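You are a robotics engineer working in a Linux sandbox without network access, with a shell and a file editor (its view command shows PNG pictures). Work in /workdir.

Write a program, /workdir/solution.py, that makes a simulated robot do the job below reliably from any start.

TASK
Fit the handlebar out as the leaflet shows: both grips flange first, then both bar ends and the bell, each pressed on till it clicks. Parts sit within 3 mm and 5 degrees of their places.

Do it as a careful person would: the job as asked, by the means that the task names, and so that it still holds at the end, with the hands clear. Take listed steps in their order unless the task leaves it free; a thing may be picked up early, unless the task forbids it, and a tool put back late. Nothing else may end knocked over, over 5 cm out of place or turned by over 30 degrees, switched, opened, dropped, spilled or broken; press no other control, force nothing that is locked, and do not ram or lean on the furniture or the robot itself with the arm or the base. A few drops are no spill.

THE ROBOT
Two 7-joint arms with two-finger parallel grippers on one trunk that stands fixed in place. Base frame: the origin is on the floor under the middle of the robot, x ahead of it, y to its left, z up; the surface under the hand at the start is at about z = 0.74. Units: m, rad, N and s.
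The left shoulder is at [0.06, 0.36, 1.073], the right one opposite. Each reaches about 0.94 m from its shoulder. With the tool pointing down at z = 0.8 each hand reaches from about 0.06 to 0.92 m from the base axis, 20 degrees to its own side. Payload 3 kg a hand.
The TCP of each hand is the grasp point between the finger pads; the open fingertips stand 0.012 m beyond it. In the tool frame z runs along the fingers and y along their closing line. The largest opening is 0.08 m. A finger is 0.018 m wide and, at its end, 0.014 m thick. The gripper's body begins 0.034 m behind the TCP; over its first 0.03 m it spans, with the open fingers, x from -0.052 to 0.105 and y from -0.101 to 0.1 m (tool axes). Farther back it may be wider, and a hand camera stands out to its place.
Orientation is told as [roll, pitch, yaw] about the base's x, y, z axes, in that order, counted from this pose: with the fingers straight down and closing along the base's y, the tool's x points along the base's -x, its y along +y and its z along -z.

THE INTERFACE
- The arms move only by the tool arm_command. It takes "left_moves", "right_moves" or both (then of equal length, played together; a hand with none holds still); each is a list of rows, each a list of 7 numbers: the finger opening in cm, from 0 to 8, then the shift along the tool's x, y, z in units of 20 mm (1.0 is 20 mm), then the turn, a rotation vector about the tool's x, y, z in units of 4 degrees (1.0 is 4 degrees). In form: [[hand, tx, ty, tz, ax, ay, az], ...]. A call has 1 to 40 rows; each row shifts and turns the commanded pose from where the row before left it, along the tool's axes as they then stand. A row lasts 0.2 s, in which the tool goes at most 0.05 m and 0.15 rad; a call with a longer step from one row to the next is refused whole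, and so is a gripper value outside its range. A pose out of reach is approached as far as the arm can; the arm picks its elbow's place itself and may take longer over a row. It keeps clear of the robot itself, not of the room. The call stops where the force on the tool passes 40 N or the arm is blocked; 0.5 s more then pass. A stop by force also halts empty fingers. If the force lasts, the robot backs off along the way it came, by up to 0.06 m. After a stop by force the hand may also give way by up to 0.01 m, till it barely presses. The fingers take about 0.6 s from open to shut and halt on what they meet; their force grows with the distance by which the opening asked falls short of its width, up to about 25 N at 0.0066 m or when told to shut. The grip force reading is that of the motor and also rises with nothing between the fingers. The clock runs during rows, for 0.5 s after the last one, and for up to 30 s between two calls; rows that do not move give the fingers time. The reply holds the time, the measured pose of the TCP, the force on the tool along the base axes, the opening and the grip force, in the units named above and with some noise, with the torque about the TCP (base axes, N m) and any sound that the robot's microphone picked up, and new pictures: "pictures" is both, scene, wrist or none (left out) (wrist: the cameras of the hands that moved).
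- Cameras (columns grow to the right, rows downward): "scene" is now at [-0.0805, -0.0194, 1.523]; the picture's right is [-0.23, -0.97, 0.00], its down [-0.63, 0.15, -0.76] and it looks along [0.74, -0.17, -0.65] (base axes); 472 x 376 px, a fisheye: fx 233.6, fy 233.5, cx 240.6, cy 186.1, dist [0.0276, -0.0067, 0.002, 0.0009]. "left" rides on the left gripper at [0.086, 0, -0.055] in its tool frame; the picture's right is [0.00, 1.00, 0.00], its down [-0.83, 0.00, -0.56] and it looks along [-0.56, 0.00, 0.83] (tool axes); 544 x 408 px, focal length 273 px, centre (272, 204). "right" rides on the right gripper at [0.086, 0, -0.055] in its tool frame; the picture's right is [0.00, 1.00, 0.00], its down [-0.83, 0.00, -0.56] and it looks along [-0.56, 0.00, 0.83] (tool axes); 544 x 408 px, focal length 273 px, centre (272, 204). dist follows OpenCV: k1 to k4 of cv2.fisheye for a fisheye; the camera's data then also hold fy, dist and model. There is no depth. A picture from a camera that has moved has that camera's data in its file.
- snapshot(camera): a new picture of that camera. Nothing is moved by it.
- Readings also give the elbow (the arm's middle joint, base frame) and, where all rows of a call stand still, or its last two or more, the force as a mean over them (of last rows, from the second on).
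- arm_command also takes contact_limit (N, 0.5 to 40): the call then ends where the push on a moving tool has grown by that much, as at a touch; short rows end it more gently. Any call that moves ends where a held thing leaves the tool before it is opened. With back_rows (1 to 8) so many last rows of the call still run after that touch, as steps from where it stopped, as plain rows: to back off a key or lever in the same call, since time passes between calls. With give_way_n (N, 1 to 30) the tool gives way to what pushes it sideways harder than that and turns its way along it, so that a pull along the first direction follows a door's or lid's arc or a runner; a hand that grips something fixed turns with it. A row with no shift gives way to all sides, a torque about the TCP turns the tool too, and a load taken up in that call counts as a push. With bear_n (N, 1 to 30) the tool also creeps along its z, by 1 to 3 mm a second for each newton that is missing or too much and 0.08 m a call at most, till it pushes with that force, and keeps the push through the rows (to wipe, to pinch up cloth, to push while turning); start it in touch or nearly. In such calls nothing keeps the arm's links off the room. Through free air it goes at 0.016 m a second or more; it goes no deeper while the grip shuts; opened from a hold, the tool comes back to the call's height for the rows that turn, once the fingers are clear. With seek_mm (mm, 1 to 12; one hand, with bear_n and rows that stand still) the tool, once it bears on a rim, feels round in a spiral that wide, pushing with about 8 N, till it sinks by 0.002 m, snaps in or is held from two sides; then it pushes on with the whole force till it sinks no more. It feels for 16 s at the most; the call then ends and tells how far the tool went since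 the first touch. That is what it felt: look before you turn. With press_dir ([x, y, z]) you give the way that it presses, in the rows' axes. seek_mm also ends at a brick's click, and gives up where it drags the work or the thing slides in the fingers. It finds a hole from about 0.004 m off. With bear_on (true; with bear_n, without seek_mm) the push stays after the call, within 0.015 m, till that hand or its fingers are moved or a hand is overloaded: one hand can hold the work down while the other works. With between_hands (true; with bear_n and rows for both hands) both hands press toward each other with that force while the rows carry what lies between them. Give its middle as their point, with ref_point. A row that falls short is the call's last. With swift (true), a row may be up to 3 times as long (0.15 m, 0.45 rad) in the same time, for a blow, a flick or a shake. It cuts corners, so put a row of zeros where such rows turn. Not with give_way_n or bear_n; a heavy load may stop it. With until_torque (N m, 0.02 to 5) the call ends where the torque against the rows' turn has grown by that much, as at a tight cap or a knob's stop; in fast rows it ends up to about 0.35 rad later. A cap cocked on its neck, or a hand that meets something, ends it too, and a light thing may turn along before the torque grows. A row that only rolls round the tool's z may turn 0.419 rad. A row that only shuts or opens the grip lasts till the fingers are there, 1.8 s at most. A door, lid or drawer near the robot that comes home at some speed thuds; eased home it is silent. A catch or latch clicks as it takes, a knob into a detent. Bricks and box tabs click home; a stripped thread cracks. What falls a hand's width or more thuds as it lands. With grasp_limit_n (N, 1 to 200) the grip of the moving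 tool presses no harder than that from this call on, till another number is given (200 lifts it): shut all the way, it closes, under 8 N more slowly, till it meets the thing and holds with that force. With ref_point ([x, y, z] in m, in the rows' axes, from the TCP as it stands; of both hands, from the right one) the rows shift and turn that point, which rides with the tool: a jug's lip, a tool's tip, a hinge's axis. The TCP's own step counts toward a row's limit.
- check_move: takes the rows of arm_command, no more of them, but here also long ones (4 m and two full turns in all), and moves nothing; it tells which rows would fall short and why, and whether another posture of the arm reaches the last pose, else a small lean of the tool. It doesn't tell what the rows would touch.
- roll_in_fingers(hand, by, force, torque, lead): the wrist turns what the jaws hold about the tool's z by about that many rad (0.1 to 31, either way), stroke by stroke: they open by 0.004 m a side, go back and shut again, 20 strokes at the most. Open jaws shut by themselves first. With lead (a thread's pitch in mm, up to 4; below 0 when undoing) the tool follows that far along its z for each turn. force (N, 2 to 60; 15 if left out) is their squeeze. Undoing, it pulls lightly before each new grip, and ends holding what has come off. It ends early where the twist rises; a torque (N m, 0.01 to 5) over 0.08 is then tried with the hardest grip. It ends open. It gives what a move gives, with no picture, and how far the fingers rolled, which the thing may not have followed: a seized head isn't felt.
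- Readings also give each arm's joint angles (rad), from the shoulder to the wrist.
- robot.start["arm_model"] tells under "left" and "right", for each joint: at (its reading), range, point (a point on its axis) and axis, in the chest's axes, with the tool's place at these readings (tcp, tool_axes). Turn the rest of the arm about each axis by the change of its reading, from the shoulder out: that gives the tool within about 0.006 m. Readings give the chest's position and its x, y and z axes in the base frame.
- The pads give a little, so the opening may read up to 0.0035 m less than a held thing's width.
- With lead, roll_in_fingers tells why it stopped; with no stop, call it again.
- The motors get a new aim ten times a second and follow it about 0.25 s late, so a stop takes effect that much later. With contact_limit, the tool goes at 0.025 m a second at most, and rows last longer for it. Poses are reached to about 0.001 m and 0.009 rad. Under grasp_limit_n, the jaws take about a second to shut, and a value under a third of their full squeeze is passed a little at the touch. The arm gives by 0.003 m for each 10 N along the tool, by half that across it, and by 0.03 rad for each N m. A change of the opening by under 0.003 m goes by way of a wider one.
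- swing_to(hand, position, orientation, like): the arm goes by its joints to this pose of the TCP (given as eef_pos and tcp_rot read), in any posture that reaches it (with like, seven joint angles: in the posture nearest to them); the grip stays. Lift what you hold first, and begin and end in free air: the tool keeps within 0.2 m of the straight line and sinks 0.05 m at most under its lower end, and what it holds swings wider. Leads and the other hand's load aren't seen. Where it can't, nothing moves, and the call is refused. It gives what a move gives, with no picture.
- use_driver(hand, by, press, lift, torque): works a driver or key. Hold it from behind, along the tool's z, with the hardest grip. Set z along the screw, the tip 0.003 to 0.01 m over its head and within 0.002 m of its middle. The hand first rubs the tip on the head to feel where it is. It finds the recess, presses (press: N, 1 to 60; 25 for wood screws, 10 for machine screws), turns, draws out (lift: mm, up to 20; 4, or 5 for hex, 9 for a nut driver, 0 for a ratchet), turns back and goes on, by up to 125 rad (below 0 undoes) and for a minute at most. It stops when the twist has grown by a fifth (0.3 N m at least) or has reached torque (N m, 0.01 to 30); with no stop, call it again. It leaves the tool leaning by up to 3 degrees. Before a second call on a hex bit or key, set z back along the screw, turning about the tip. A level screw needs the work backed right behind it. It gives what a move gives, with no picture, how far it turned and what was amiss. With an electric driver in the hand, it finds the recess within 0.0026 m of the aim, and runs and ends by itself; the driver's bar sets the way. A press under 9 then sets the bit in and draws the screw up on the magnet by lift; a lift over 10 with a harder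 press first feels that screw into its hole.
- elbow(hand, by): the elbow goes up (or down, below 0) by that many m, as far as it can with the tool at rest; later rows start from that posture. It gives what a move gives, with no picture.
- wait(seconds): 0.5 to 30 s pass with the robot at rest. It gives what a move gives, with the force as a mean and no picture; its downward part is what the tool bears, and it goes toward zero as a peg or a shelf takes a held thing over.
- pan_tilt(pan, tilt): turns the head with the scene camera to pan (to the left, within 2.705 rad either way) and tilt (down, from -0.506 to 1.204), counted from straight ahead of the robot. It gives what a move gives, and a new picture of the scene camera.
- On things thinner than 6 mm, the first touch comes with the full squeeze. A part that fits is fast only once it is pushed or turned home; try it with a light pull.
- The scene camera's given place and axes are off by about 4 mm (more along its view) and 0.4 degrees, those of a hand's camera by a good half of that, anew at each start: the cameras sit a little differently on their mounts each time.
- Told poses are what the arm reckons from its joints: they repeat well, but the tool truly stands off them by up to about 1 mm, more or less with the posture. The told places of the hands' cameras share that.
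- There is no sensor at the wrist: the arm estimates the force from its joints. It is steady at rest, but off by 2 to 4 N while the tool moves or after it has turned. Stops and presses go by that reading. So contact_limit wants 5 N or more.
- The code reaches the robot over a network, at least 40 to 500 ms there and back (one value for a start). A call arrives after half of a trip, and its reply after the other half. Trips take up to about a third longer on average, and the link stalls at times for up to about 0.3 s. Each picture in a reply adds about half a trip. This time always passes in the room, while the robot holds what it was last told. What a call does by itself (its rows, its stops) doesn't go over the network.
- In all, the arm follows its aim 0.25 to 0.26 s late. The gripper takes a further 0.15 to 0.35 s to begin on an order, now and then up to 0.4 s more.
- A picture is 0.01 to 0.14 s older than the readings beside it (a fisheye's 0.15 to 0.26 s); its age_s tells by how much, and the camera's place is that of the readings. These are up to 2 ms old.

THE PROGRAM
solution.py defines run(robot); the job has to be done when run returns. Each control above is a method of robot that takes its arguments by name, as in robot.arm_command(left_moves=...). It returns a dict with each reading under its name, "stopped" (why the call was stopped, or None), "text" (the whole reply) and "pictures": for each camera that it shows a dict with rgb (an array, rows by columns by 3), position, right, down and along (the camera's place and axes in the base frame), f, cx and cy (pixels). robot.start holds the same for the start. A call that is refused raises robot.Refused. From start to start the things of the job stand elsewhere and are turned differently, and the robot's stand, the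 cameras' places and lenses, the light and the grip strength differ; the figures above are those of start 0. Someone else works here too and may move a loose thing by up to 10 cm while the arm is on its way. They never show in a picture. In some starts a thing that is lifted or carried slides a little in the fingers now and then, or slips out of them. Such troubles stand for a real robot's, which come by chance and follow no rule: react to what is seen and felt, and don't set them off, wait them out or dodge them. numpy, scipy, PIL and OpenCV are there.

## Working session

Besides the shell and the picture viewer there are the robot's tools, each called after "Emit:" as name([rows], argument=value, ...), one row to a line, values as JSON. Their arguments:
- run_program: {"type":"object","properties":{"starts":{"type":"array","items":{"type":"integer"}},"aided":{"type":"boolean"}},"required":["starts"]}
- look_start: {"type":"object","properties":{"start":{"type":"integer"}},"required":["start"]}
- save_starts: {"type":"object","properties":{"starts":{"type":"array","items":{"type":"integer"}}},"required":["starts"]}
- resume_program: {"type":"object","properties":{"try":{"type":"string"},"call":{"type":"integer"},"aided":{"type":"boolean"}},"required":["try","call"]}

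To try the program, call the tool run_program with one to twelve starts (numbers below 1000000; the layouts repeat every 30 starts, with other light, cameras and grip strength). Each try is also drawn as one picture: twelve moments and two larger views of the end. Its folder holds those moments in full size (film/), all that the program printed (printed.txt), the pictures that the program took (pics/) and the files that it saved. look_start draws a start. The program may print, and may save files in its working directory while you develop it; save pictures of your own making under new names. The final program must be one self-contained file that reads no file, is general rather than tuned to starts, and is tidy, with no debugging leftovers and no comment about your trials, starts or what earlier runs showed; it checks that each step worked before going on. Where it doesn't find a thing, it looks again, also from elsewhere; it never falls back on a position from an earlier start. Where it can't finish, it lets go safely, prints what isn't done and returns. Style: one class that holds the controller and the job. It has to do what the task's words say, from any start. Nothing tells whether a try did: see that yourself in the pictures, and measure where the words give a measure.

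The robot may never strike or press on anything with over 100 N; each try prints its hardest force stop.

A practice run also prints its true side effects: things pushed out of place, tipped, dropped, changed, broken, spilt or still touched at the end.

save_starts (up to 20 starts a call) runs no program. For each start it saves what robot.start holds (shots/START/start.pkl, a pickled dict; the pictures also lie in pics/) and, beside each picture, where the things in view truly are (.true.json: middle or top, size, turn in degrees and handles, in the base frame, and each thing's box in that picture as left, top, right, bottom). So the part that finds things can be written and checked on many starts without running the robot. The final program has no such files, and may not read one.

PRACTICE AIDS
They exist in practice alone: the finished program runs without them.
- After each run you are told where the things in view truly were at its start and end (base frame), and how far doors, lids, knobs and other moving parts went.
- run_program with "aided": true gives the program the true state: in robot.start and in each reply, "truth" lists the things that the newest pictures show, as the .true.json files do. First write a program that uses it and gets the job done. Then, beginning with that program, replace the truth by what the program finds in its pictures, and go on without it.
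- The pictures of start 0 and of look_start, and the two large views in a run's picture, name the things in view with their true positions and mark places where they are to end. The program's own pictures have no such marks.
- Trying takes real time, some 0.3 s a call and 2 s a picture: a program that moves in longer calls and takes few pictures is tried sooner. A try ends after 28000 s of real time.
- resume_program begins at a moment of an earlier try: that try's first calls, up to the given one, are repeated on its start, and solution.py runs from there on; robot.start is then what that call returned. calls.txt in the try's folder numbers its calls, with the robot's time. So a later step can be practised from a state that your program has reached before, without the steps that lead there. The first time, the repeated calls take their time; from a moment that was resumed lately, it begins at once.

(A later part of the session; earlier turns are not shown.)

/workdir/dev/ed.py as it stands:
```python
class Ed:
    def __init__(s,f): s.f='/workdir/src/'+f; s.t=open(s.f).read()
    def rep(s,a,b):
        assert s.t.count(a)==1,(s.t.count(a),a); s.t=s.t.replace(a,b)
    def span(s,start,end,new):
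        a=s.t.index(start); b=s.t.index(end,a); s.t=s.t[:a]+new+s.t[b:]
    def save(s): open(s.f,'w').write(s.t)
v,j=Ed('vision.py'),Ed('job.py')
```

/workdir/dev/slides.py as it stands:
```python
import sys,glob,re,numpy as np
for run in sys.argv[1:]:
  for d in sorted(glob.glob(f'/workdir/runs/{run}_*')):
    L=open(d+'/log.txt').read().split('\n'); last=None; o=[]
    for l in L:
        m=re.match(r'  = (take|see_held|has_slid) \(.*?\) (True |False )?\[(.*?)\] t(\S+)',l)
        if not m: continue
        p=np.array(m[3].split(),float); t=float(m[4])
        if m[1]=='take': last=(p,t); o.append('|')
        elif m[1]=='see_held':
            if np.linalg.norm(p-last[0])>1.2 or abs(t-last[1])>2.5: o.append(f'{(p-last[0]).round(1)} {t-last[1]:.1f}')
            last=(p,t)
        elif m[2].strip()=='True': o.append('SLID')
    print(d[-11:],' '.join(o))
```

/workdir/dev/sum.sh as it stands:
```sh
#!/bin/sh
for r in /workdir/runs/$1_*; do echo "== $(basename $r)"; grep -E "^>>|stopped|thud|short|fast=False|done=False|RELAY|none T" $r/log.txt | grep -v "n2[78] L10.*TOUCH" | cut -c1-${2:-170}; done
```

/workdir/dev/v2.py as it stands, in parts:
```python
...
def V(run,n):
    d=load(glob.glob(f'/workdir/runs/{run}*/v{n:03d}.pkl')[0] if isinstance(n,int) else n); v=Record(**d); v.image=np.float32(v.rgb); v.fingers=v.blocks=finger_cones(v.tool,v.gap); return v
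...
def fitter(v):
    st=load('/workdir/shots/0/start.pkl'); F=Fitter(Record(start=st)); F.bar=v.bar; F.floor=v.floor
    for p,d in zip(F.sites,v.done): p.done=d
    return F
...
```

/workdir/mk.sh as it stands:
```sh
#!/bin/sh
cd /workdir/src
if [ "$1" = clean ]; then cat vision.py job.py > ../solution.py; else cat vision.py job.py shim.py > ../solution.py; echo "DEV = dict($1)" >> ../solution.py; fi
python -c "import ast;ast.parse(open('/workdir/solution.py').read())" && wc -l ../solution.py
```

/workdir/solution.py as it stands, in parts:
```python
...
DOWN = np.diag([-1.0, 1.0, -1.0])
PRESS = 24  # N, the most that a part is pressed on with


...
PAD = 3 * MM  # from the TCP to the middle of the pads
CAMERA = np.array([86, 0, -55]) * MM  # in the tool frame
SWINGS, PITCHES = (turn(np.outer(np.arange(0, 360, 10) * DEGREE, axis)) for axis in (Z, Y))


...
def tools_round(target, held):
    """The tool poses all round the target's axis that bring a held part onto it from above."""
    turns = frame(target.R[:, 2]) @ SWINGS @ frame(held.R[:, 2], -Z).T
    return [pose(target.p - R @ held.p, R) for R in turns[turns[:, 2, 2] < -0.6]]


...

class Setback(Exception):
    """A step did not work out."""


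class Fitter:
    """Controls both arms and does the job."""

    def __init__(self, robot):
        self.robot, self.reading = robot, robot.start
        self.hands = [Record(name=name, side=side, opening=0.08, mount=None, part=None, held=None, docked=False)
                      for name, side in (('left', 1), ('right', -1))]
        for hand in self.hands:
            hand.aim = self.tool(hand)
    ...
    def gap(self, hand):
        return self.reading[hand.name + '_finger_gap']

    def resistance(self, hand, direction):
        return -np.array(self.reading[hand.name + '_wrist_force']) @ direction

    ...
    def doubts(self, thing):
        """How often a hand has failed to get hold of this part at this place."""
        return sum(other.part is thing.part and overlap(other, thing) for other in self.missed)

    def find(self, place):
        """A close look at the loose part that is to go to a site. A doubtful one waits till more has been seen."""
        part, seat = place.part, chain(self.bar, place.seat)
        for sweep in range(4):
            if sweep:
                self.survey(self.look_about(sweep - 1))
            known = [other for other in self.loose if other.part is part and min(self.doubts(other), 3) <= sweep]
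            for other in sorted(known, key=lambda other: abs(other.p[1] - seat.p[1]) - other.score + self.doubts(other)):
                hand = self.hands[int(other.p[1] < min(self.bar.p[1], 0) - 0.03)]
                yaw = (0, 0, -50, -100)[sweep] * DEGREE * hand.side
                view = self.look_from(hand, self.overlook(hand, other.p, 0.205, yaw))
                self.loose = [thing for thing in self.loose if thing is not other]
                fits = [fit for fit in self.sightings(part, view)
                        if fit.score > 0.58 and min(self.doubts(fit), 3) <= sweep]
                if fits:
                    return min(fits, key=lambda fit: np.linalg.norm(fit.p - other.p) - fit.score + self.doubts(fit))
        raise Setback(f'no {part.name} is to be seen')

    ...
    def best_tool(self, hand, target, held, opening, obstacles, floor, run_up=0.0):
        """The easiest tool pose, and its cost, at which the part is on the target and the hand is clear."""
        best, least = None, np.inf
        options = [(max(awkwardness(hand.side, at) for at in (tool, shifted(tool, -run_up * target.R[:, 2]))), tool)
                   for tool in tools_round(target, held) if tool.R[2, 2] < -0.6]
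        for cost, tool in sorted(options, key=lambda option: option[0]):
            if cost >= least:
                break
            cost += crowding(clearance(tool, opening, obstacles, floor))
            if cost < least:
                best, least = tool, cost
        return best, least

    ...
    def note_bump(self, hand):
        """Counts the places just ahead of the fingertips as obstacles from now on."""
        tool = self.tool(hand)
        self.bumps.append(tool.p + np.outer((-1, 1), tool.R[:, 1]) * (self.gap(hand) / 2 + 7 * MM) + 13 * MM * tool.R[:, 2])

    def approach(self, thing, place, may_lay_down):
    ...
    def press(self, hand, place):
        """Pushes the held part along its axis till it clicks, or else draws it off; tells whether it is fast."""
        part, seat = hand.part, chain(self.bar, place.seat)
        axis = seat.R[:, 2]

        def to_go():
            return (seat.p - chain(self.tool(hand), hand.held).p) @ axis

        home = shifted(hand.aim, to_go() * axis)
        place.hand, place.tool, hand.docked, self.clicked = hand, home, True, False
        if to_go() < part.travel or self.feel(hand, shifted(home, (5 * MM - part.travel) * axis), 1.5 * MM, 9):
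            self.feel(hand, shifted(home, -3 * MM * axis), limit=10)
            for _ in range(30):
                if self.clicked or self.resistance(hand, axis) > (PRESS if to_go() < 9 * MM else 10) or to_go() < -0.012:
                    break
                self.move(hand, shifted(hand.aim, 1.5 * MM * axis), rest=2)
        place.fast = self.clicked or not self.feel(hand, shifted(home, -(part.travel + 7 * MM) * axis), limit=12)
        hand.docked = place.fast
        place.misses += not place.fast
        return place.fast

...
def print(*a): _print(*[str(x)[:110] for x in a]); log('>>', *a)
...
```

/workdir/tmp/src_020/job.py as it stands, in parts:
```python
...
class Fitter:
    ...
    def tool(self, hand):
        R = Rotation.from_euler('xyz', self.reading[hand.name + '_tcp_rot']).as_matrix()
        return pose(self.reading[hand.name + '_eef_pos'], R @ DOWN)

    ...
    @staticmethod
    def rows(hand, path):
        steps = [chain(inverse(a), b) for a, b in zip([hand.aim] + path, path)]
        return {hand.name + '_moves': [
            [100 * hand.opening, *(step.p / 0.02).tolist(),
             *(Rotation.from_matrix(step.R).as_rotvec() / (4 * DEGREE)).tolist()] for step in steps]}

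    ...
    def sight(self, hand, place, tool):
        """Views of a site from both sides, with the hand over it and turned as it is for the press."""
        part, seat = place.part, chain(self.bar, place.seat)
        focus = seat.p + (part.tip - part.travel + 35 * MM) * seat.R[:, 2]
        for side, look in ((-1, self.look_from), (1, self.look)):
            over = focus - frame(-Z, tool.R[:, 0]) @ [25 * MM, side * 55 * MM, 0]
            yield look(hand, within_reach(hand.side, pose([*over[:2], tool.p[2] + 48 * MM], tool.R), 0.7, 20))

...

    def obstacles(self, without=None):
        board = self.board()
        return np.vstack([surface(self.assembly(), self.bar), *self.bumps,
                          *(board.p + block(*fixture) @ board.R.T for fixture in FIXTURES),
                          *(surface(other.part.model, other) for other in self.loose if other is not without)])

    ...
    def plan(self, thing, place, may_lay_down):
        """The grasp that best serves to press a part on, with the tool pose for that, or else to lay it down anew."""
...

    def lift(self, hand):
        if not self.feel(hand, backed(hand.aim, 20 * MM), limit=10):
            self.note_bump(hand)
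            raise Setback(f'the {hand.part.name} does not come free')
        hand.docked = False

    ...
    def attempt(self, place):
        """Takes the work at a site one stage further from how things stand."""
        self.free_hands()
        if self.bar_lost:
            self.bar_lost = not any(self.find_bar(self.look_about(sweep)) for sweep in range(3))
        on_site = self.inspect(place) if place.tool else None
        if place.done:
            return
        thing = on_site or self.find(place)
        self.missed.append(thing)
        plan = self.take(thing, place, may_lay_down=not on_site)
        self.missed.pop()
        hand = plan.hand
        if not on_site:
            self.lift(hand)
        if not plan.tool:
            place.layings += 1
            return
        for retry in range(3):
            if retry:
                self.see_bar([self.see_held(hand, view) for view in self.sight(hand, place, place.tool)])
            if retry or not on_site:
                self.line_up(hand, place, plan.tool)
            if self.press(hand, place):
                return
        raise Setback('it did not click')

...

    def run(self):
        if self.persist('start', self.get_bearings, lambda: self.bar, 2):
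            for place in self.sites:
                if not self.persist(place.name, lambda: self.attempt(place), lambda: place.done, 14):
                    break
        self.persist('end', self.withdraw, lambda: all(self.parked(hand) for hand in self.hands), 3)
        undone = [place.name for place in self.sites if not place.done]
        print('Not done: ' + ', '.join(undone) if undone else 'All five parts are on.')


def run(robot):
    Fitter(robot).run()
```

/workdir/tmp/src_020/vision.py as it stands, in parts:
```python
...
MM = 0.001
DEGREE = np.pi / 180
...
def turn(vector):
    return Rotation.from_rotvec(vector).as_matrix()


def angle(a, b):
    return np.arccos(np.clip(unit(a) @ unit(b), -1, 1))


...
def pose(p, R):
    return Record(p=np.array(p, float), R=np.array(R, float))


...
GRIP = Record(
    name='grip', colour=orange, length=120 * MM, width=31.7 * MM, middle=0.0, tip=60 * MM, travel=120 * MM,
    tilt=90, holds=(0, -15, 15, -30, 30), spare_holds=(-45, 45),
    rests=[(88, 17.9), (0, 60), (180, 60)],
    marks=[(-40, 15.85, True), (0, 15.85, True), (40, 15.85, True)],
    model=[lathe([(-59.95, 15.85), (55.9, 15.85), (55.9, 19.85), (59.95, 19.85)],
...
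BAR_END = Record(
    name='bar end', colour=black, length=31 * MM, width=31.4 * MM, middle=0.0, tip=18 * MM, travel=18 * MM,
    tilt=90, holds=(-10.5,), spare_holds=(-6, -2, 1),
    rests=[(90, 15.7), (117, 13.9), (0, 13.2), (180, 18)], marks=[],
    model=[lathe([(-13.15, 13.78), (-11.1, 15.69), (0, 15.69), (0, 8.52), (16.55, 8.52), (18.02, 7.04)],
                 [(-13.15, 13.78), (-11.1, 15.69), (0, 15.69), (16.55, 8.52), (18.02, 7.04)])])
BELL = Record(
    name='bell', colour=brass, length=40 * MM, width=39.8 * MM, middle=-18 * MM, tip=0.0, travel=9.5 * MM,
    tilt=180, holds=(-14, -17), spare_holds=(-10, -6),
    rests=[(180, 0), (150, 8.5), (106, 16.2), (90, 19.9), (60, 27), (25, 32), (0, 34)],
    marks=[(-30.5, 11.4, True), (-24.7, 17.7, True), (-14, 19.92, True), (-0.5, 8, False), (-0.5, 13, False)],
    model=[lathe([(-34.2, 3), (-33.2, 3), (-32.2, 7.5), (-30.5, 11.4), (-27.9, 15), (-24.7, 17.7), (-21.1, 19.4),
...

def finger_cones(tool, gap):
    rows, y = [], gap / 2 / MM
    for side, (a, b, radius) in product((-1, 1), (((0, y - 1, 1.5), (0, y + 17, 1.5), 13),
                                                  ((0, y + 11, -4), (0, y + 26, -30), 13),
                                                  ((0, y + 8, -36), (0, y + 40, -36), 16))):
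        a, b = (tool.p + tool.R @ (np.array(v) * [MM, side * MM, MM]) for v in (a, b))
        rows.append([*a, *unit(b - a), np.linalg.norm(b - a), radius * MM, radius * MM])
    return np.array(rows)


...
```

```bash
cd /workdir && for s in 41 46; do echo == $s; grep -B16 -A14 "fast=False" runs/021_start$s/log.txt | cut -c1-190; done
```

```text
== 41
#223 t490 l n1 pic [557.8  88.7 767.1] [  0.1  -0.3 -29.7] F [1.3, 0.6, 0.6] g52.2  
#224 t491 l n1 [556.9  88.2 767. ] [ -0.1   0.7 -29.6] F [1.7, 0.3, -0.3] g52.2  
#225 t492 l n1 [556.9  88.  768.7] [ -0.1   0.7 -29.7] F [1.3, 0.4, -0.5] g52.2  
#226 t494 l n4 [557.1  88.1 768.9] [  0.4   0.8 -29.7] F [0.0, -1.8, -0.3] g38.1  
  = take (4.5s) [ 0.6 -0.4 17.1] t0.3 y-73.5
#227 t496 l n5 L10 [556.6  87.8 788.9] [  0.4   0.8 -29.7] F [0.0, 1.4, -1.3] g38.1  
  carry 3 corners 20 rows
#228 t500 l n21 pic [676.5  88.  961.1] [  0.1   0.3 -69.7] F [-2.6, 1.2, -1.0] g38.1  
  = see_held (0.0s) [-0.  -0.1 17.3] t0.4 y-79.7 s0.81 world [676.4  88.  943.8] t179.6 y145.9 T bell [676.  88. 960.] t0
#229 t502 l n3 [676.   88.1 928.6] [  0.1   0.3 -69.7] F [0.3, 0.4, -0.3] g38.1  
#230 t503 l n1 pic [675.6  88.5 928.2] [  0.1   0.3 -69.7] F [0.5, 0.4, -0.2] g38.1  
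  = see_held (0.0s) [ 0.1 -0.2 17.2] t0.6 y-75.1 s0.84 world [675.3  88.6 911. ] t179.4 y155.6 T bell [675.  88. 927.] t1
  = has_slid (0.1s) False [-0.  -0.1 17.3] t0.4 y-79.7
#231 t505 l n8 L9 [676.   89.  921.6] [  0.1   0.3 -69.7] F [-2.0, 1.1, 0.8] g38.1 stopped in row 8 (left hand): TOUCH 
#232 t507 l n3 L9 [676.2  88.8 921.6] [  0.1   0.3 -69.7] F [-0.7, -0.2, -0.5] g38.1 stopped in row 3 (left hand): TOUCH 
#233 t508 l n2 L12 [676.2  88.9 929.3] [  0.2   0.3 -69.7] F [2.0, 0.1, -1.5] g38.1  
  = press (0.0s) bell fast=False clicked=False
#234 t510 l n6 pic [735.1  84.7 960.2] [  0.2   0.3 -69.7] F [-0.1, -0.5, 1.1] g38.1  
  = see_held (0.0s) [-0.1 -0.1 17.2] t0.4 y-126.7 s0.85 world [735.   84.7 943. ] t179.8 y-165.6 T bell [735.  85. 960.] t0
#235 t511 l n5 pic [632.7  46.  960.5] [  0.1   0.3 -69.7] F [-0.2, -1.0, -0.3] g38.1  
  = see_held (0.0s) [ 0.   0.  17.2] t0.1 y-56.9 s0.80 world [632.7  46.1 943.3] t179.6 y108.3 T bell [633.  46. 960.] t1
  = see_bar (3.8s) [675.7  31.4 877. ] [0.4 0.2 0.1] s0.76 T handlebar [676.  30. 828.] t0
  carry 2 corners 7 rows
#236 t517 l n8 pic [676.   87.6 961.3] [  0.2   0.3 -69.7] F [0.4, -0.7, 2.6] g38.1  
  = see_held (0.0s) [-0.  -0.2 17.3] t0.4 y-80.8 s0.80 world [675.9  87.6 944. ] t179.6 y146.9 T bell [676.  88. 961.] t1
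#237 t519 l n3 [675.2  88.  928.5] [  0.2   0.3 -69.7] F [-0.3, 2.2, 0.1] g38.1  
#238 t520 l n1 [676.2  87.6 928.3] [  0.1   0.3 -69.7] F [0.0, 1.9, 0.2] g38.1  
#239 t520 l n1 pic [676.2  87.6 928.4] [  0.1   0.3 -69.7] F [0.4, 1.8, 0.6] g38.1  
  = see_held (0.0s) [ 0.1 -0.2 17.2] t0.6 y-67.4 s0.82 world [675.9  87.7 911.2] t179.3 y149.6 T bell [676.  88. 928.] t1
  = has_slid (0.1s) False [-0.  -0.2 17.3] t0.4 y-80.8
#240 t523 l n8 L9 [676.3  86.9 918. ] [  0.1   0.3 -69.7] F [0.4, 0.2, -0.2] g38.1  
== 46
  = see_held (0.0s) [-1.   0.   3.6] t90.4 y179.9 s0.74 world [726.  242.  875.9] t89.2 y-90.0 T grip [726. 243. 876.] t90 | grip [ 586. -240.  775.] t90
#32 t71 l n3 [726.5 210.4 880.5] [ -0.1   0.1 -90.1] F [-0.1, -1.0, -2.3] g30.4  
#33 t72 l n1 [726.1 209.1 880. ] [ -0.1   0.1 -90.1] F [0.2, -1.1, -2.2] g30.4  
#34 t73 l n1 pic [726.1 209.1 880. ] [ -0.1   0.  -90.1] F [0.3, -1.0, -2.3] g30.4  
  = see_held (0.0s) [-1.   0.   3.5] t90.4 y179.9 s0.75 world [726.1 208.1 876.5] t89.6 y-90.0 T grip [726. 209. 877.] t90 | grip [ 586. -240.  775.] t90
  = has_slid (0.0s) False [-1.   0.   3.6] t90.4 y179.9
#35 t75 l n9 L9 [726.4 199.4 880.3] [  0.   -0.2 -89.9] F [-0.1, 4.8, 2.1] g30.4  
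#36 t77 l n28 L10 [726.4 196.4 879.4] [ -0.1   0.2 -90. ] F [1.0, 0.3, -2.0] g30.4 stopped in row 4 (left hand): TOUCH 
#37 t78 l n29 L10 [726.1 189.3 878.8] [ -0.1   0.1 -90. ] F [0.3, 0.9, -1.0] g30.4 stopped in row 5 (left hand): TOUCH 
#38 t80 l n27 L10 [726.4 188.9 879.1] [ -0.1   0.2 -90.1] F [-0.4, -0.5, -0.8] g30.4 stopped in row 3 (left hand): TOUCH 
#39 t81 l n3 [726.4 188.8 879.2] [ -0.1   0.2 -90. ] F [-0.7, 2.5, -0.1] g30.4  
#40 t82 l n3 [726.1 188.5 879.4] [  0.    0.2 -89.9] F [-0.2, 4.3, -0.7] g30.4  
#41 t84 l n3 [726.5 188.2 879.5] [ -0.1   0.2 -90. ] F [-1.6, 6.1, -0.1] g30.4  
#42 t85 l n3 [726.5 187.8 879.6] [ -0.1   0.3 -89.9] F [-2.2, 8.3, -0.1] g30.4  
#43 t86 l n3 [726.3 187.3 879.8] [ -0.1   0.3 -89.8] F [-1.2, 10.8, 0.6] g30.4  
#44 t88 l n7 L12 [725.9 207.  879.6] [ -0.1   0.  -90.1] F [0.3, -2.0, -1.0] g30.2  
  = press (0.0s) left grip fast=False clicked=False
#45 t91 l n12 pic [780.6  80.1 928.3] [  0.2   0.1 -90. ] F [1.2, -1.2, -1.0] g30.2  
  = see_held (0.0s) [-0.8 -0.   3.7] t93.9 y-179.9 s0.77 world [780.6  79.3 924.6] t86.2 y-90.1 T grip [781.  80. 925.] t94 | grip [ 586. -240.  775.] t90
#46 t93 l n5 pic [670.7  80.3 928.2] [  0.1   0.1 -90.1] F [1.3, -1.7, 0.7] g30.2  
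  = see_held (0.0s) [-0.8 -0.   3.6] t94.5 y-179.8 s0.72 world [670.7  79.5 924.6] t85.6 y-90.2 T grip [671.  80. 925.] t94 | grip [ 586. -240.  775.] t90
  = see_bar (1.1s) [726.1 -70.5 877.3] [-0.2 -0.2  0. ] s0.82 T handlebar [726. -70. 828.] t0
  carry 3 corners 18 rows
#47 t98 l n19 pic [725.7 240.9 880.1] [  0.1   4.3 -89.8] F [-0.6, -1.8, -1.0] g30.2  
  = see_held (0.0s) [-0.7 -0.   3.6] t94.5 y-179.9 s0.73 world [725.7 240.4 876.5] t89.8 y-89.9 T grip [726. 241. 877.] t90 | grip [ 586. -240.  775.] t90
#48 t100 l n3 [726.4 207.7 880.3] [  0.1   4.3 -89.7] F [0.7, -1.3, -0.7] g30.2  
#49 t100 l n1 pic [726.2 208.2 880.3] [  0.1   4.3 -89.8] F [1.0, -2.4, -0.9] g30.2  
  = see_held (0.0s) [-0.7 -0.   3.6] t94.5 y-179.9 s0.74 world [726.2 207.7 876.7] t89.8 y-89.9 T grip [726. 209. 877.] t90 | grip [ 586. -240.  775.] t90
  = has_slid (0.0s) False [-0.7 -0.   3.6] t94.5 y-179.9
#50 t103 l n8 L9 [725.8 196.5 880.1] [  0.    4.3 -89.8] F [0.5, 1.3, 0.3] g30.2  
#51 t109 l n28 L10 [726.2  83.8 880. ] [  0.    4.3 -89.8] F [-2.4, 3.5, -0.4] g30.2  
```

```bash
cd /workdir && cat > tmp/b.py <<'E'
exec(open('/workdir/dev/v2.py').read())
def thing(part,p,tilt,yaw):
    a=pose(np.array(p)*MM,turn(yaw*DEGREE*Z)@turn(tilt*DEGREE*Y)); a.part=part; return a
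v=V('',sorted(glob.glob(f'/workdir/runs/020_start17/v*.pkl'))[-1])
for x,y in ((576,-170),(576,130),(776,-170),(776,130),(826,-120),(826,-20),(826,80)):
    F=fitter(v); F.reaches=lambda *a:True; F.bar=pose(np.array([x,y,877])*MM,np.eye(3)); o=[]
    for q in F.sites: q.done=False
    things=[thing(GRIP,(x-140,y+170,775),90,-90),thing(GRIP,(x-140,y-170,775),90,90),thing(BAR_END,(x-140,y+322,769),90,-90),thing(BAR_END,(x-140,y-322,769),90,90),thing(BELL,(x-60,y+70,752),180,0)]
    F.loose=list(things)
    for t,q in zip(things,F.sites):
        try:
            r=F.plan(t,q,True); o.append(f'{r.hand.name[0]} {r.cost:.1f} '+(f'lean{180-angle(r.tool.R[:,2],Z)/DEGREE:.0f}' if r.tool else 'RELAY'))
        except Setback as e: o.append('NONE')
        q.done=True; F.loose=[a for a in F.loose if a is not t]
    print(x,y,o)
E
python tmp/b.py; awk 'length>120{print FILENAME":"FNR": "length}' src/vision.py src/job.py; python -m pyflakes solution.py 2>&1 | head
```

```text
576 -170 ['r 0.4 lean0', 'r 0.5 lean0', 'r 1.8 lean0', 'r 1.9 lean0', 'r 0.6 lean10']
576 130 ['l 0.5 lean0', 'l 0.4 lean0', 'l 1.9 lean0', 'l 1.8 lean0', 'l 0.7 lean10']
776 -170 ['l 1.4 lean10', 'r 0.5 lean0', 'l 1.9 lean10', 'r 1.9 lean0', 'r 0.6 lean10']
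776 130 ['l 0.5 lean0', 'r 0.7 lean10', 'l 1.8 lean0', 'r 1.9 lean0', 'l 0.6 lean10']
826 -120 ['l 1.8 lean20', 'r 0.7 lean10', 'l 2.4 lean10', 'r 2.0 lean0', 'r 2.0 lean20']
826 -20 ['l 0.8 lean10', 'r 0.7 lean10', 'l 2.0 lean10', 'r 2.0 lean10', 'l 2.2 lean20']
826 80 ['l 0.7 lean10', 'r 1.4 lean20', 'l 2.0 lean10', 'r 2.0 lean10', 'l 0.9 lean10']
src/job.py:375: 121
src/job.py:544: 124
src/job.py:627: 121
python3.13: No module named pyflakes
```

```bash
cd /workdir && cat > tmp/e.py <<'E'
exec(open('/workdir/dev/ed.py').read())
j.rep('''class Setback(Exception):
    """A step did not work out."""


class Fitter:''','''class Fitter:''')
v.rep('''PRESS = 24  # N, the most that a part is pressed on with
''','''Setback = RuntimeError  # raised where a step does not work out
''')
j.rep('''CAMERA = np.array([86, 0, -55]) * MM  # in the tool frame
''','''CAMERA = np.array([86, 0, -55]) * MM  # in the tool frame
PRESS = 24  # N, the most that a part is pressed on with
''')
j.rep('''                   for tool in tools_round(target, held) if tool.R[2, 2] < -0.6]''','''                   for tool in tools_round(target, held)]''')
j.rep('''            for other in sorted(known, key=lambda other: abs(other.p[1] - seat.p[1]) - other.score + self.doubts(other)):
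''','''            known.sort(key=lambda other: abs(other.p[1] - seat.p[1]) - other.score + self.doubts(other))
            for other in known:
''')
j.rep('''        self.bumps.append(tool.p + np.outer((-1, 1), tool.R[:, 1]) * (self.gap(hand) / 2 + 7 * MM) + 13 * MM * tool.R[:, 2])
''','''        tips = np.outer((-1, 1), Y) * (self.gap(hand) / 2 + 7 * MM) + 13 * MM * Z
        self.bumps.append(tool.p + tips @ tool.R.T)
''')
j.rep('''                if self.clicked or self.resistance(hand, axis) > (PRESS if to_go() < 9 * MM else 10) or to_go() < -0.012:
''','''                most = PRESS if to_go() < 9 * MM else 10
                if self.clicked or self.resistance(hand, axis) > most or to_go() < -12 * MM:
''')
v.save(); j.save()
E
python tmp/e.py; ./mk.sh clean; python - <<'E'
import ast,re,collections
src=open('/workdir/solution.py').read(); t=ast.parse(src)
names=collections.Counter(re.findall(r'[A-Za-z_]\w*',src))
for n in ast.walk(t):
    if isinstance(n,(ast.FunctionDef,)):
        if names[n.name]<2: print('unused fn',n.name)
        loads={m.id for m in ast.walk(n) if isinstance(m,ast.Name) and isinstance(m.ctx,ast.Load)}
        for m in ast.walk(n):
            if isinstance(m,ast.Name) and isinstance(m.ctx,ast.Store) and m.id not in loads and m.id!='_': print('unused var',n.name,m.id)
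        for a in n.args.args:
            if a.arg not in loads and a.arg!='self': print('unused arg',n.name,a.arg)
        if not ast.get_docstring(n) and n.end_lineno-n.lineno>3: print('no doc',n.name,n.end_lineno-n.lineno)
print([k for k,c in names.items() if c==1 and k.isupper()])
E
grep -n "#" solution.py
```

```text
1150 ../solution.py
no doc finger_cones 7
unused fn __init__
no doc __init__ 12
no doc rows 4
no doc obstacles 4
no doc lift 4
no doc run 7
['COLOR_RGB2HSV', 'INTER_LINEAR', 'BORDER_REPLICATE', 'MORPH_TOPHAT', 'N']
19:Setback = RuntimeError  # raised where a step does not work out
22:# Poses
60:# The kit. Sizes are in mm; a part's z is the way it is pressed on.
106:STEM = 110 * MM  # from the bar down to where it rocks in its socket
108:# The socket and the cradles on the board: x and y from the bar's foot, and the three sizes.
112:# tilt: the degrees of its z from straight up once it is on the bar.
113:# holds: where along its z a part is gripped to be fitted; spare_holds also serve to lay it down anew.
114:# rests: how it can lie on a level surface, as (degrees of its z from straight up, height of its origin).
115:# marks: circles on its surface, as (height, radius, whether they are of the part's colour).
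139:# Outlines of models, and what hides them
189:        # A strip of the surface faces the eye within this angle of the eye's bearing.
221:# Pictures. A view holds an image, its camera and the cones that block its sight.
223:WIDE = (8, 6, 4, 3, 2, 1.5, 1.5)  # how many pixels far edges are sought, round by round
225:FIXED = (1e-6, 1e-5)  # the spread of a pose that is only to be scored
429:# The hand and the arm
431:PAD = 3 * MM  # from the TCP to the middle of the pads
432:CAMERA = np.array([86, 0, -55]) * MM  # in the tool frame
433:PRESS = 24  # N, the most that a part is pressed on with
611:    # Moving
711:    # Seeing
877:    # Planning
963:    # The steps of the job
```

```bash
cd /workdir && cat > tmp/e.py <<'E'
exec(open('/workdir/dev/ed.py').read())
v.rep('''def finger_cones(tool, gap):
''','''def finger_cones(tool, gap):
    """The fingers as cones that block the hand camera's sight."""
''')
j.rep('''    def rows(hand, path):
''','''    def rows(hand, path):
        """The argument of arm_command that takes a hand from its present aim along the path."""
''')
j.rep('''    def obstacles(self, without=None):
''','''    def obstacles(self, without=None):
        """Points on all that a hand has to keep off."""
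''')
j.rep('''    def lift(self, hand):
''','''    def lift(self, hand):
        """Draws the gripped part off what it lies on."""
''')
j.rep('''        """Takes the work at a site one stage further from how things stand."""
''','''        """Takes the work at a site one stage further. The next attempt lets go and inspects the outcome."""
''')
j.rep('''    def run(self):
''','''    def run(self):
        """Does the sites in their order, going on only from one that is done."""
''')
v.save(); j.save()
E
python tmp/e.py; ./mk.sh ""
```

```text
1239 ../solution.py
```

Emit:
run_program(starts=[90,91,92,93,94,95,96,97,98,99,100,104], aided=true)

```text
start 90: the program ran to its end; ended at 317 s after 139 calls; force stops 0; side effects: none; picture: runs/022_start90/film.png
truly, at the start (base frame, m): orange handlebar grip middle [0.486, 0.15, 0.775], turned -80.0 degrees; black bar end middle [0.486, 0.297, 0.775], turned -90.0 degrees; orange handlebar grip middle [0.486, -0.19, 0.775], turned -100.0 degrees; black bar end middle [0.486, -0.337, 0.775], turned -90.0 degrees; brass bell middle [0.417, 0.04, 0.768], turned 69.0 degrees; silver handlebar middle [0.626, -0.02, 0.828], turned -90.0 degrees; handlebar kit board middle [0.566, -0.02, 0.766], turned -90.0 degrees
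truly, at the end (base frame, m): orange handlebar grip middle [0.626, 0.132, 0.877], turned 178.0 degrees; orange handlebar grip middle [0.626, -0.172, 0.877], turned 1.0 degrees; brass bell middle [0.626, 0.036, 0.911], turned 58.0 degrees; white axle bolt pack middle [0.546, 0.65, 0.751], turned -86.0 degrees
All five parts are on.

start 91: the program ran to its end; ended at 468 s after 207 calls; force stops 1, the hardest at 40 N; side effects: none; picture: runs/022_start91/film.png
truly, at the start (base frame, m): orange handlebar grip middle [0.486, 0.2, 0.775], turned -73.0 degrees; black bar end middle [0.486, 0.348, 0.775], turned -90.0 degrees; orange handlebar grip middle [0.486, -0.14, 0.775], turned -106.0 degrees; black bar end middle [0.486, -0.287, 0.775], turned -90.0 degrees; brass bell middle [0.566, 0.339, 0.768], turned 174.0 degrees; silver handlebar middle [0.626, 0.03, 0.828], turned -90.0 degrees; paste pot middle [0.726, 0.565, 0.761], turned -100.0 degrees
truly, at the end (base frame, m): orange handlebar grip middle [0.624, 0.182, 0.877], turned 173.0 degrees; orange handlebar grip middle [0.628, -0.122, 0.877], turned 1.0 degrees; black bar end middle [0.628, -0.18, 0.877], turned 3.0 degrees; brass bell middle [0.625, 0.086, 0.911], turned 155.0 degrees; grease pot middle [0.726, -0.505, 0.762], turned -100.0 degrees; white axle bolt pack middle [0.546, 0.7, 0.751], turned -86.0 degrees
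bell: the bell does not lie as it did
bell: the bell has slipped out of the fingers
bell: the bell has slipped out of the fingers
bell: the left arm stopped in row 8 (left hand): the force on the tool passed its limit at 40 N (the readings 
All five parts are on.

start 92: the program ran to its end; ended at 326 s after 149 calls; force stops 0; side effects: none; picture: runs/022_start92/film.png
truly, at the start (base frame, m): orange handlebar grip middle [0.586, 0.2, 0.775], turned -76.0 degrees; black bar end middle [0.586, 0.348, 0.775], turned -90.0 degrees; orange handlebar grip middle [0.586, -0.14, 0.775], turned -104.0 degrees; black bar end middle [0.586, -0.287, 0.775], turned -90.0 degrees; brass bell middle [0.602, 0.068, 0.768], turned 84.0 degrees; silver handlebar middle [0.726, 0.03, 0.828], turned -90.0 degrees
truly, at the end (base frame, m): orange handlebar grip middle [0.724, 0.182, 0.877], turned 175.0 degrees; orange handlebar grip middle [0.728, -0.122, 0.877], turned -179.0 degrees; black bar end middle [0.728, -0.179, 0.877], turned 176.0 degrees; brass bell middle [0.726, 0.086, 0.911], turned 75.0 degrees
All five parts are on.

start 93: the program ran to its end; ended at 363 s after 166 calls; force stops 0; side effects: none; picture: runs/022_start93/film.png
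truly, at the start (base frame, m): orange handlebar grip middle [0.586, 0.2, 0.775], turned -79.0 degrees; black bar end middle [0.586, 0.348, 0.775], turned -90.0 degrees; orange handlebar grip middle [0.586, -0.14, 0.775], turned -101.0 degrees; black bar end middle [0.586, -0.287, 0.775], turned -90.0 degrees; brass bell middle [0.534, 0.058, 0.768], turned -41.0 degrees; silver handlebar middle [0.726, 0.03, 0.828], turned -90.0 degrees
truly, at the end (base frame, m): orange handlebar grip middle [0.725, 0.183, 0.877], turned -180.0 degrees; orange handlebar grip middle [0.727, -0.121, 0.877], turned 1.0 degrees; black bar end middle [0.727, -0.179, 0.877], turned 180.0 degrees; brass bell middle [0.726, 0.087, 0.911], turned -31.0 degrees
left grip: the grip has slipped out of the fingers
All five parts are on.

start 94: the program ran to its end; ended at 386 s after 169 calls; force stops 0; side effects: none; picture: runs/022_start94/film.png
truly, at the start (base frame, m): orange handlebar grip middle [0.636, 0.1, 0.775], turned -74.0 degrees; black bar end middle [0.636, 0.248, 0.775], turned -90.0 degrees; orange handlebar grip middle [0.636, -0.24, 0.775], turned -105.0 degrees; black bar end middle [0.636, -0.387, 0.775], turned -90.0 degrees; brass bell middle [0.699, 0.134, 0.768], turned -40.0 degrees; silver handlebar middle [0.776, -0.07, 0.828], turned -90.0 degrees
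truly, at the end (base frame, m): orange handlebar grip middle [0.776, 0.082, 0.877], turned 179.0 degrees; orange handlebar grip middle [0.776, -0.222, 0.877], turned 1.0 degrees; black bar end middle [0.775, -0.279, 0.877], turned 2.0 degrees; brass bell middle [0.776, -0.014, 0.911], turned -60.0 degrees
left grip: the grip has slipped out of the fingers
All five parts are on.

start 95: the program ran to its end; ended at 326 s after 145 calls; force stops 0; side effects: none; picture: runs/022_start95/film.png
truly, at the start (base frame, m): orange handlebar grip middle [0.486, 0.15, 0.775], turned -74.0 degrees; black bar end middle [0.486, 0.298, 0.775], turned -90.0 degrees; orange handlebar grip middle [0.486, -0.19, 0.775], turned -105.0 degrees; black bar end middle [0.486, -0.337, 0.775], turned -90.0 degrees; brass bell middle [0.557, 0.159, 0.768], turned 25.0 degrees; silver handlebar middle [0.626, -0.02, 0.828], turned -90.0 degrees; handlebar leaflet middle [0.957, -0.102, 0.873], turned -90.0 degrees; handlebar kit board middle [0.566, -0.02, 0.766], turned -90.0 degrees
truly, at the end (base frame, m): orange handlebar grip middle [0.625, 0.132, 0.877], turned 177.0 degrees; orange handlebar grip middle [0.627, -0.172, 0.877], turned 172.0 degrees; black bar end middle [0.627, -0.23, 0.877], turned 1.0 degrees; brass bell middle [0.626, 0.036, 0.911], turned -54.0 degrees; white axle bolt pack middle [0.546, 0.65, 0.751], turned -86.0 degrees
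All five parts are on.

start 96: the program ran to its end; ended at 305 s after 154 calls; force stops 0; side effects: none; picture: runs/022_start96/film.png
truly, at the start (base frame, m): orange handlebar grip middle [0.586, 0.15, 0.775], turned -74.0 degrees; black bar end middle [0.586, 0.297, 0.775], turned -90.0 degrees; orange handlebar grip middle [0.586, -0.19, 0.775], turned -106.0 degrees; black bar end middle [0.586, -0.337, 0.775], turned -90.0 degrees; brass bell middle [0.663, 0.257, 0.768], turned -167.0 degrees; silver handlebar middle [0.726, -0.02, 0.828], turned -90.0 degrees; handlebar kit board middle [0.666, -0.02, 0.766], turned -90.0 degrees
truly, at the end (base frame, m): orange handlebar grip middle [0.726, 0.132, 0.877], turned 162.0 degrees; orange handlebar grip middle [0.726, -0.172, 0.877], turned 1.0 degrees; black bar end middle [0.726, -0.23, 0.877], turned 159.0 degrees; brass bell middle [0.726, 0.036, 0.911], turned 173.0 degrees
All five parts are on.

start 97: the program ran to its end; ended at 412 s after 187 calls; force stops 0; side effects: none; picture: runs/022_start97/film.png
truly, at the start (base frame, m): orange handlebar grip middle [0.636, 0.2, 0.775], turned -74.0 degrees; black bar end middle [0.636, 0.347, 0.775], turned -90.0 degrees; orange handlebar grip middle [0.636, -0.14, 0.775], turned -105.0 degrees; black bar end middle [0.636, -0.287, 0.775], turned -90.0 degrees; brass bell middle [0.691, 0.235, 0.768], turned 6.0 degrees
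truly, at the end (base frame, m): orange handlebar grip middle [0.776, 0.182, 0.877], turned 177.0 degrees; orange handlebar grip middle [0.776, -0.122, 0.877], turned 178.0 degrees; black bar end middle [0.776, -0.179, 0.877], turned -61.0 degrees; brass bell middle [0.776, 0.086, 0.912], turned -63.0 degrees
All five parts are on.

start 98: the program ran to its end; ended at 409 s after 181 calls; force stops 1, the hardest at 40 N; side effects: none; picture: runs/022_start98/film.png
truly, at the start (base frame, m): orange handlebar grip middle [0.536, 0.25, 0.775], turned -74.0 degrees; black bar end middle [0.536, 0.397, 0.775], turned -90.0 degrees; orange handlebar grip middle [0.536, -0.09, 0.775], turned -106.0 degrees; black bar end middle [0.536, -0.237, 0.775], turned -90.0 degrees; brass bell middle [0.618, 0.229, 0.768], turned 174.0 degrees; silver handlebar middle [0.676, 0.08, 0.828], turned -90.0 degrees; handlebar kit board middle [0.616, 0.08, 0.766], turned -90.0 degrees
truly, at the end (base frame, m): orange handlebar grip middle [0.676, 0.232, 0.877], turned 0.0 degrees; orange handlebar grip middle [0.676, -0.072, 0.877], turned 180.0 degrees; black bar end middle [0.676, -0.131, 0.877], turned 111.0 degrees; brass bell middle [0.676, 0.136, 0.911], turned 83.0 degrees
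right grip: the grip has slipped out of the fingers
right grip: the grip has slipped out of the fingers
All five parts are on.

start 99: the program ran to its end; ended at 428 s after 171 calls; force stops 0; side effects: none; picture: runs/022_start99/film.png
truly, at the start (base frame, m): orange handlebar grip middle [0.486, 0.15, 0.775], turned -73.0 degrees; black bar end middle [0.486, 0.298, 0.775], turned -90.0 degrees; orange handlebar grip middle [0.486, -0.19, 0.775], turned -106.0 degrees; black bar end middle [0.486, -0.337, 0.775], turned -90.0 degrees; brass bell middle [0.584, 0.219, 0.768], turned -29.0 degrees; silver handlebar middle [0.626, -0.02, 0.828], turned -90.0 degrees
truly, at the end (base frame, m): orange handlebar grip middle [0.626, 0.132, 0.877], turned 76.0 degrees; orange handlebar grip middle [0.627, -0.172, 0.877], turned 0.0 degrees; black bar end middle [0.627, -0.23, 0.877], turned 175.0 degrees; brass bell middle [0.626, 0.036, 0.911], turned -153.0 degrees; white axle bolt pack middle [0.546, 0.65, 0.751], turned -86.0 degrees
right grip: the grip has slipped out of the fingers
bell: the bell has slipped out of the fingers
All five parts are on.

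start 100: the program ran to its end; ended at 344 s after 149 calls; force stops 0; side effects: none; picture: runs/022_start100/film.png
truly, at the start (base frame, m): orange handlebar grip middle [0.486, 0.05, 0.775], turned -80.0 degrees; black bar end middle [0.486, 0.198, 0.775], turned -90.0 degrees; orange handlebar grip middle [0.486, -0.29, 0.775], turned -100.0 degrees; black bar end middle [0.486, -0.437, 0.775], turned -90.0 degrees; brass bell middle [0.409, 0.002, 0.768], turned 121.0 degrees; silver handlebar middle [0.626, -0.12, 0.828], turned -90.0 degrees; handlebar kit board middle [0.566, -0.12, 0.766], turned -90.0 degrees
truly, at the end (base frame, m): orange handlebar grip middle [0.626, 0.032, 0.877], turned 165.0 degrees; black bar end middle [0.625, 0.09, 0.877], turned 0.0 degrees; orange handlebar grip middle [0.626, -0.272, 0.877], turned 2.0 degrees; black bar end middle [0.626, -0.331, 0.877], turned -1.0 degrees; brass bell middle [0.626, -0.064, 0.911], turned 101.0 degrees; white axle bolt pack middle [0.546, 0.55, 0.751], turned -86.0 degrees; silver handlebar middle [0.626, -0.12, 0.828], turned -90.0 degrees; paste pot middle [0.726, 0.415, 0.761], turned -100.0 degrees; handlebar kit board middle [0.566, -0.12, 0.766], turned -90.0 degrees
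All five parts are on.

start 104: the program ran to its end; ended at 335 s after 148 calls; force stops 0; side effects: none; picture: runs/022_start104/film.png
truly, at the start (base frame, m): orange handlebar grip middle [0.536, 0.15, 0.775], turned -73.0 degrees; black bar end middle [0.536, 0.298, 0.775], turned -90.0 degrees; orange handlebar grip middle [0.536, -0.19, 0.775], turned -106.0 degrees; black bar end middle [0.536, -0.337, 0.775], turned -90.0 degrees; brass bell middle [0.621, 0.079, 0.768], turned -105.0 degrees; silver handlebar middle [0.676, -0.02, 0.828], turned -90.0 degrees; handlebar kit board middle [0.616, -0.02, 0.766], turned -90.0 degrees
truly, at the end (base frame, m): orange handlebar grip middle [0.675, 0.132, 0.877], turned 148.0 degrees; orange handlebar grip middle [0.677, -0.172, 0.877], turned -180.0 degrees; black bar end middle [0.677, -0.229, 0.877], turned 175.0 degrees; brass bell middle [0.676, 0.036, 0.911], turned -155.0 degrees; white axle bolt pack middle [0.596, 0.65, 0.751], turned -86.0 degrees
All five parts are on.
```

```bash
cd /workdir && dev/sum.sh 022 150 | grep -v "^#\|All five"; python dev/slides.py 022 | grep -o "start[0-9]*\|SLID" | tr '\n' ' '
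```

```text
== 022_start100
== 022_start104
== 022_start90
== 022_start91
>> bell: the bell does not lie as it did
>> bell: the bell has slipped out of the fingers
>> bell: the bell has slipped out of the fingers
  !! take: the left arm stopped in row 8 (left hand): the force on the tool passed its limit at 40 N (the readings are from after the stop); the comma
>> bell: the left arm stopped in row 8 (left hand): the force on the tool passed its limit at 40 N (the readings are from after the stop); the command
== 022_start92
== 022_start93
>> left grip: the grip has slipped out of the fingers
== 022_start94
>> left grip: the grip has slipped out of the fingers
== 022_start95
== 022_start96
== 022_start97
  = press (0.1s) right grip fast=False clicked=False
== 022_start98
>> right grip: the grip has slipped out of the fingers
>> right grip: the grip has slipped out of the fingers
== 022_start99
>> right grip: the grip has slipped out of the fingers
>> bell: the bell has slipped out of the fingers
start100 start104 start90 start91 start92 start93 start94 start95 start96 start97 start98 start99 
```

```bash
cd /workdir && grep -B42 -A14 "passed its limit" runs/022_start91/log.txt | grep -v "sightings" | cut -c1-230 | head -75
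```

```text
  = see_bar (3.0s) [625.8  30.3 877.3] [-0.  -0.   0.4] s0.75 T handlebar [626.  30. 828.] t0
#152 t334 l n17 pic [562.5 261.8 805.7] [  1.3 -19.6 -20.3] F [0.2, -0.9, -0.1] g80.1  
  = approach (4.1s) [577.  256.8 751.6] t179.7 y47.4 s0.67
#153 t336 l n3 [564.8 262.  800. ] [  0.1 -20.1 -19.8] F [0.4, -0.5, 0.3] g52.1  
#154 t338 l n8 L8 [575.5 258.4 770. ] [  0.1 -20.1 -19.8] F [0.8, 0.0, -0.8] g52.1  
#155 t339 l n1 pic [575.3 258.3 770. ] [  0.1 -20.1 -19.8] F [0.9, 0.0, -0.9] g52.1  
#156 t340 l n1 [575.4 258.3 770. ] [  0.4 -19.4 -19.9] F [0.8, -0.3, -0.6] g52.1  
#157 t340 l n1 [575.6 257.4 771.2] [  0.4 -19.5 -19.9] F [1.3, -0.1, -0.3] g52.1  
#158 t343 l n4 [575.6 257.4 771.2] [  0.4 -19.5 -19.9] F [1.2, 0.0, -0.2] g38.6  
  = take (4.2s) [ 5.4 -0.2 18.9] t20.0 y0.1
#159 t345 l n5 L10 [568.5 259.4 795.1] [  0.5 -19.5 -20. ] F [-6.0, 0.6, 9.5] g19.0 stopped in row 5 (left hand): TOUCH 
#160 t346 l n2 L10 [568.7 259.3 796.8] [  0.5 -19.6 -20. ] F [-0.3, 0.8, 4.5] g0.0 stopped in row 1 (left hand): TOUCH 
>> bell: the bell has slipped out of the fingers
#161 t346 l n1 [568.  260.1 796.4] [  0.5 -19.5 -20. ] F [-1.6, 0.5, 6.0] g0.0  
#162 t348 l n4 [567.8 260.  796.6] [  0.5 -19.4 -20. ] F [0.0, 1.1, 0.8] g19.9  
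#163 t350 l n4 [555.4 264.4 832.4] [  0.5 -19.4 -20. ] F [0.3, -0.6, -0.2] g19.9  
#164 t353 l n12 pic [ 475.5  230.9 1079.1] [0.2 0.2 0.3] F [0.5, 0.5, 0.1] g19.9  
#165 t355 l n7 [ 399.5  400.  1048.9] [0.1 0.1 0.2] F [1.0, -0.9, -0.3] g19.9  
#166 t358 r n10 pic [ 475.6 -168.8 1078.8] [-0.1 -0.3  0. ] F [-2.1, -1.8, -0.5] g50.1  
  = survey (4.0s) bell [581.5 257.  753.9] t146.2 y14.6 s0.66; bar end [ 640.9 -105.4  766.1] t123.2 y174.2 s0.51
#167 t364 r n9 [ 399.6 -399.4 1048.6] [ 0.1 -0.3  0. ] F [-0.4, -1.0, -0.7] g50.1  
#168 t367 l n10 pic [581.7 257.3 953. ] [0.  0.1 0.2] F [0.0, 0.4, -0.2] g19.9  
  = find (5.0s) [583.8 252.  743.8] t151.2 y-32.2 s0.62
  = plan (0.5s) left held [-2.4  0.  16.8] t10.0 y180.0 cost 1.16 grasp [577.3 256.2 758.9] t161.0 y-37.5 yaw -23 tool [625.6  86.  912.1] t170.0 y119.9 yaw -60
#170 t371 l n11 pic [686.7  92.5 957.8] [ -0.1  10.  -59.8] F [-0.7, -0.2, 2.2] g79.8  
#171 t373 l n5 pic [591.7  37.4 957.5] [ -0.1  10.1 -59.7] F [-0.7, -0.2, 1.6] g79.8  
  = see_bar (3.0s) [625.4  29.8 877.2] [-0.2  0.1  0.5] s0.69 T handlebar [626.  30. 828.] t0
#172 t380 l n16 pic [565.1 265.5 799. ] [ -5.  -18.2 -21.7] F [-0.2, 0.0, 2.2] g79.8  
  = plan (0.6s) left held [ 4.8  0.  16.2] t20.0 y0.0 cost 2.03 grasp [574.4 257.4 768.3] t159.8 y-29.1 yaw -30 tool [624.3  86.8 911.7] t159.9 y-50.5 yaw -50
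#174 t384 l n15 pic [683.9 102.8 956.4] [ -0.3 -20.  -49.6] F [-1.9, -0.5, 1.8] g79.8  
#175 t386 l n5 pic [599.8  31.6 957.5] [ -0.3 -20.1 -49.5] F [0.1, -1.1, 2.3] g79.8  
  = see_bar (3.1s) [625.4  30.4 877.2] [-0.1  0.1  0.5] s0.73 T handlebar [626.  30. 828.] t0
#176 t393 l n16 pic [560.8 265.9 807.7] [  0.3 -20.3 -30. ] F [0.0, -0.2, 1.9] g79.8  
  = approach (8.3s) [575.3 257.3 751.5] t179.3 y44.1 s0.62
#177 t395 l n3 [564.5 263.8 796.1] [  0.8 -20.  -30.2] F [1.0, -0.9, 1.3] g51.8  
#178 t397 l n8 L8 [573.4 258.4 767. ] [  0.7 -19.9 -30.2] F [-1.4, 1.2, -0.2] g51.5 stopped in row 8 (left hand): the force on the tool passed its limit at 40 N (the readings are from after the stop); the commanded pose is now the
  !! take: the left arm stopped in row 8 (left hand): the force on the tool passed its limit at 40 N (the readings are from after the stop); the commanded pose is now the measured one
>> bell: the left arm stopped in row 8 (left hand): the force on the tool passed its limit at 40 N (the readings are from after the stop); the commanded pose is now the measured one
#179 t401 l n15 pic [ 475.   230.1 1080.5] [ 0.2 -0.3  0.1] F [-0.9, 0.7, -1.2] g51.8  
#180 t403 l n7 [ 399.5  399.6 1049.9] [-0.1  0.   0. ] F [-1.6, 0.0, -1.3] g51.8  
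#181 t406 r n10 pic [ 475.1 -168.8 1078.5] [-0.1 -0.3  0. ] F [-1.2, -2.1, 0.0] g50.1  
  = survey (4.4s) bell [578.4 257.5 746.1] t170.8 y40.7 s0.68; bell [496.1 166.9 781. ] t72.4 y0.3 s0.58; bar end [572.5 254.7 775.8] t162.0 y-9.2 s0.60
#182 t413 r n9 [ 399.5 -399.1 1048.5] [ 0.  -0.3  0. ] F [-0.6, -1.8, -0.3] g50.1  
#183 t415 l n10 pic [496.3 166.3 954.6] [0.1 0.1 0.1] F [-1.9, 1.2, -0.7] g51.8  
  = find (6.1s) [578.  258.3 747.1] t178.3 y165.2 s0.80
```

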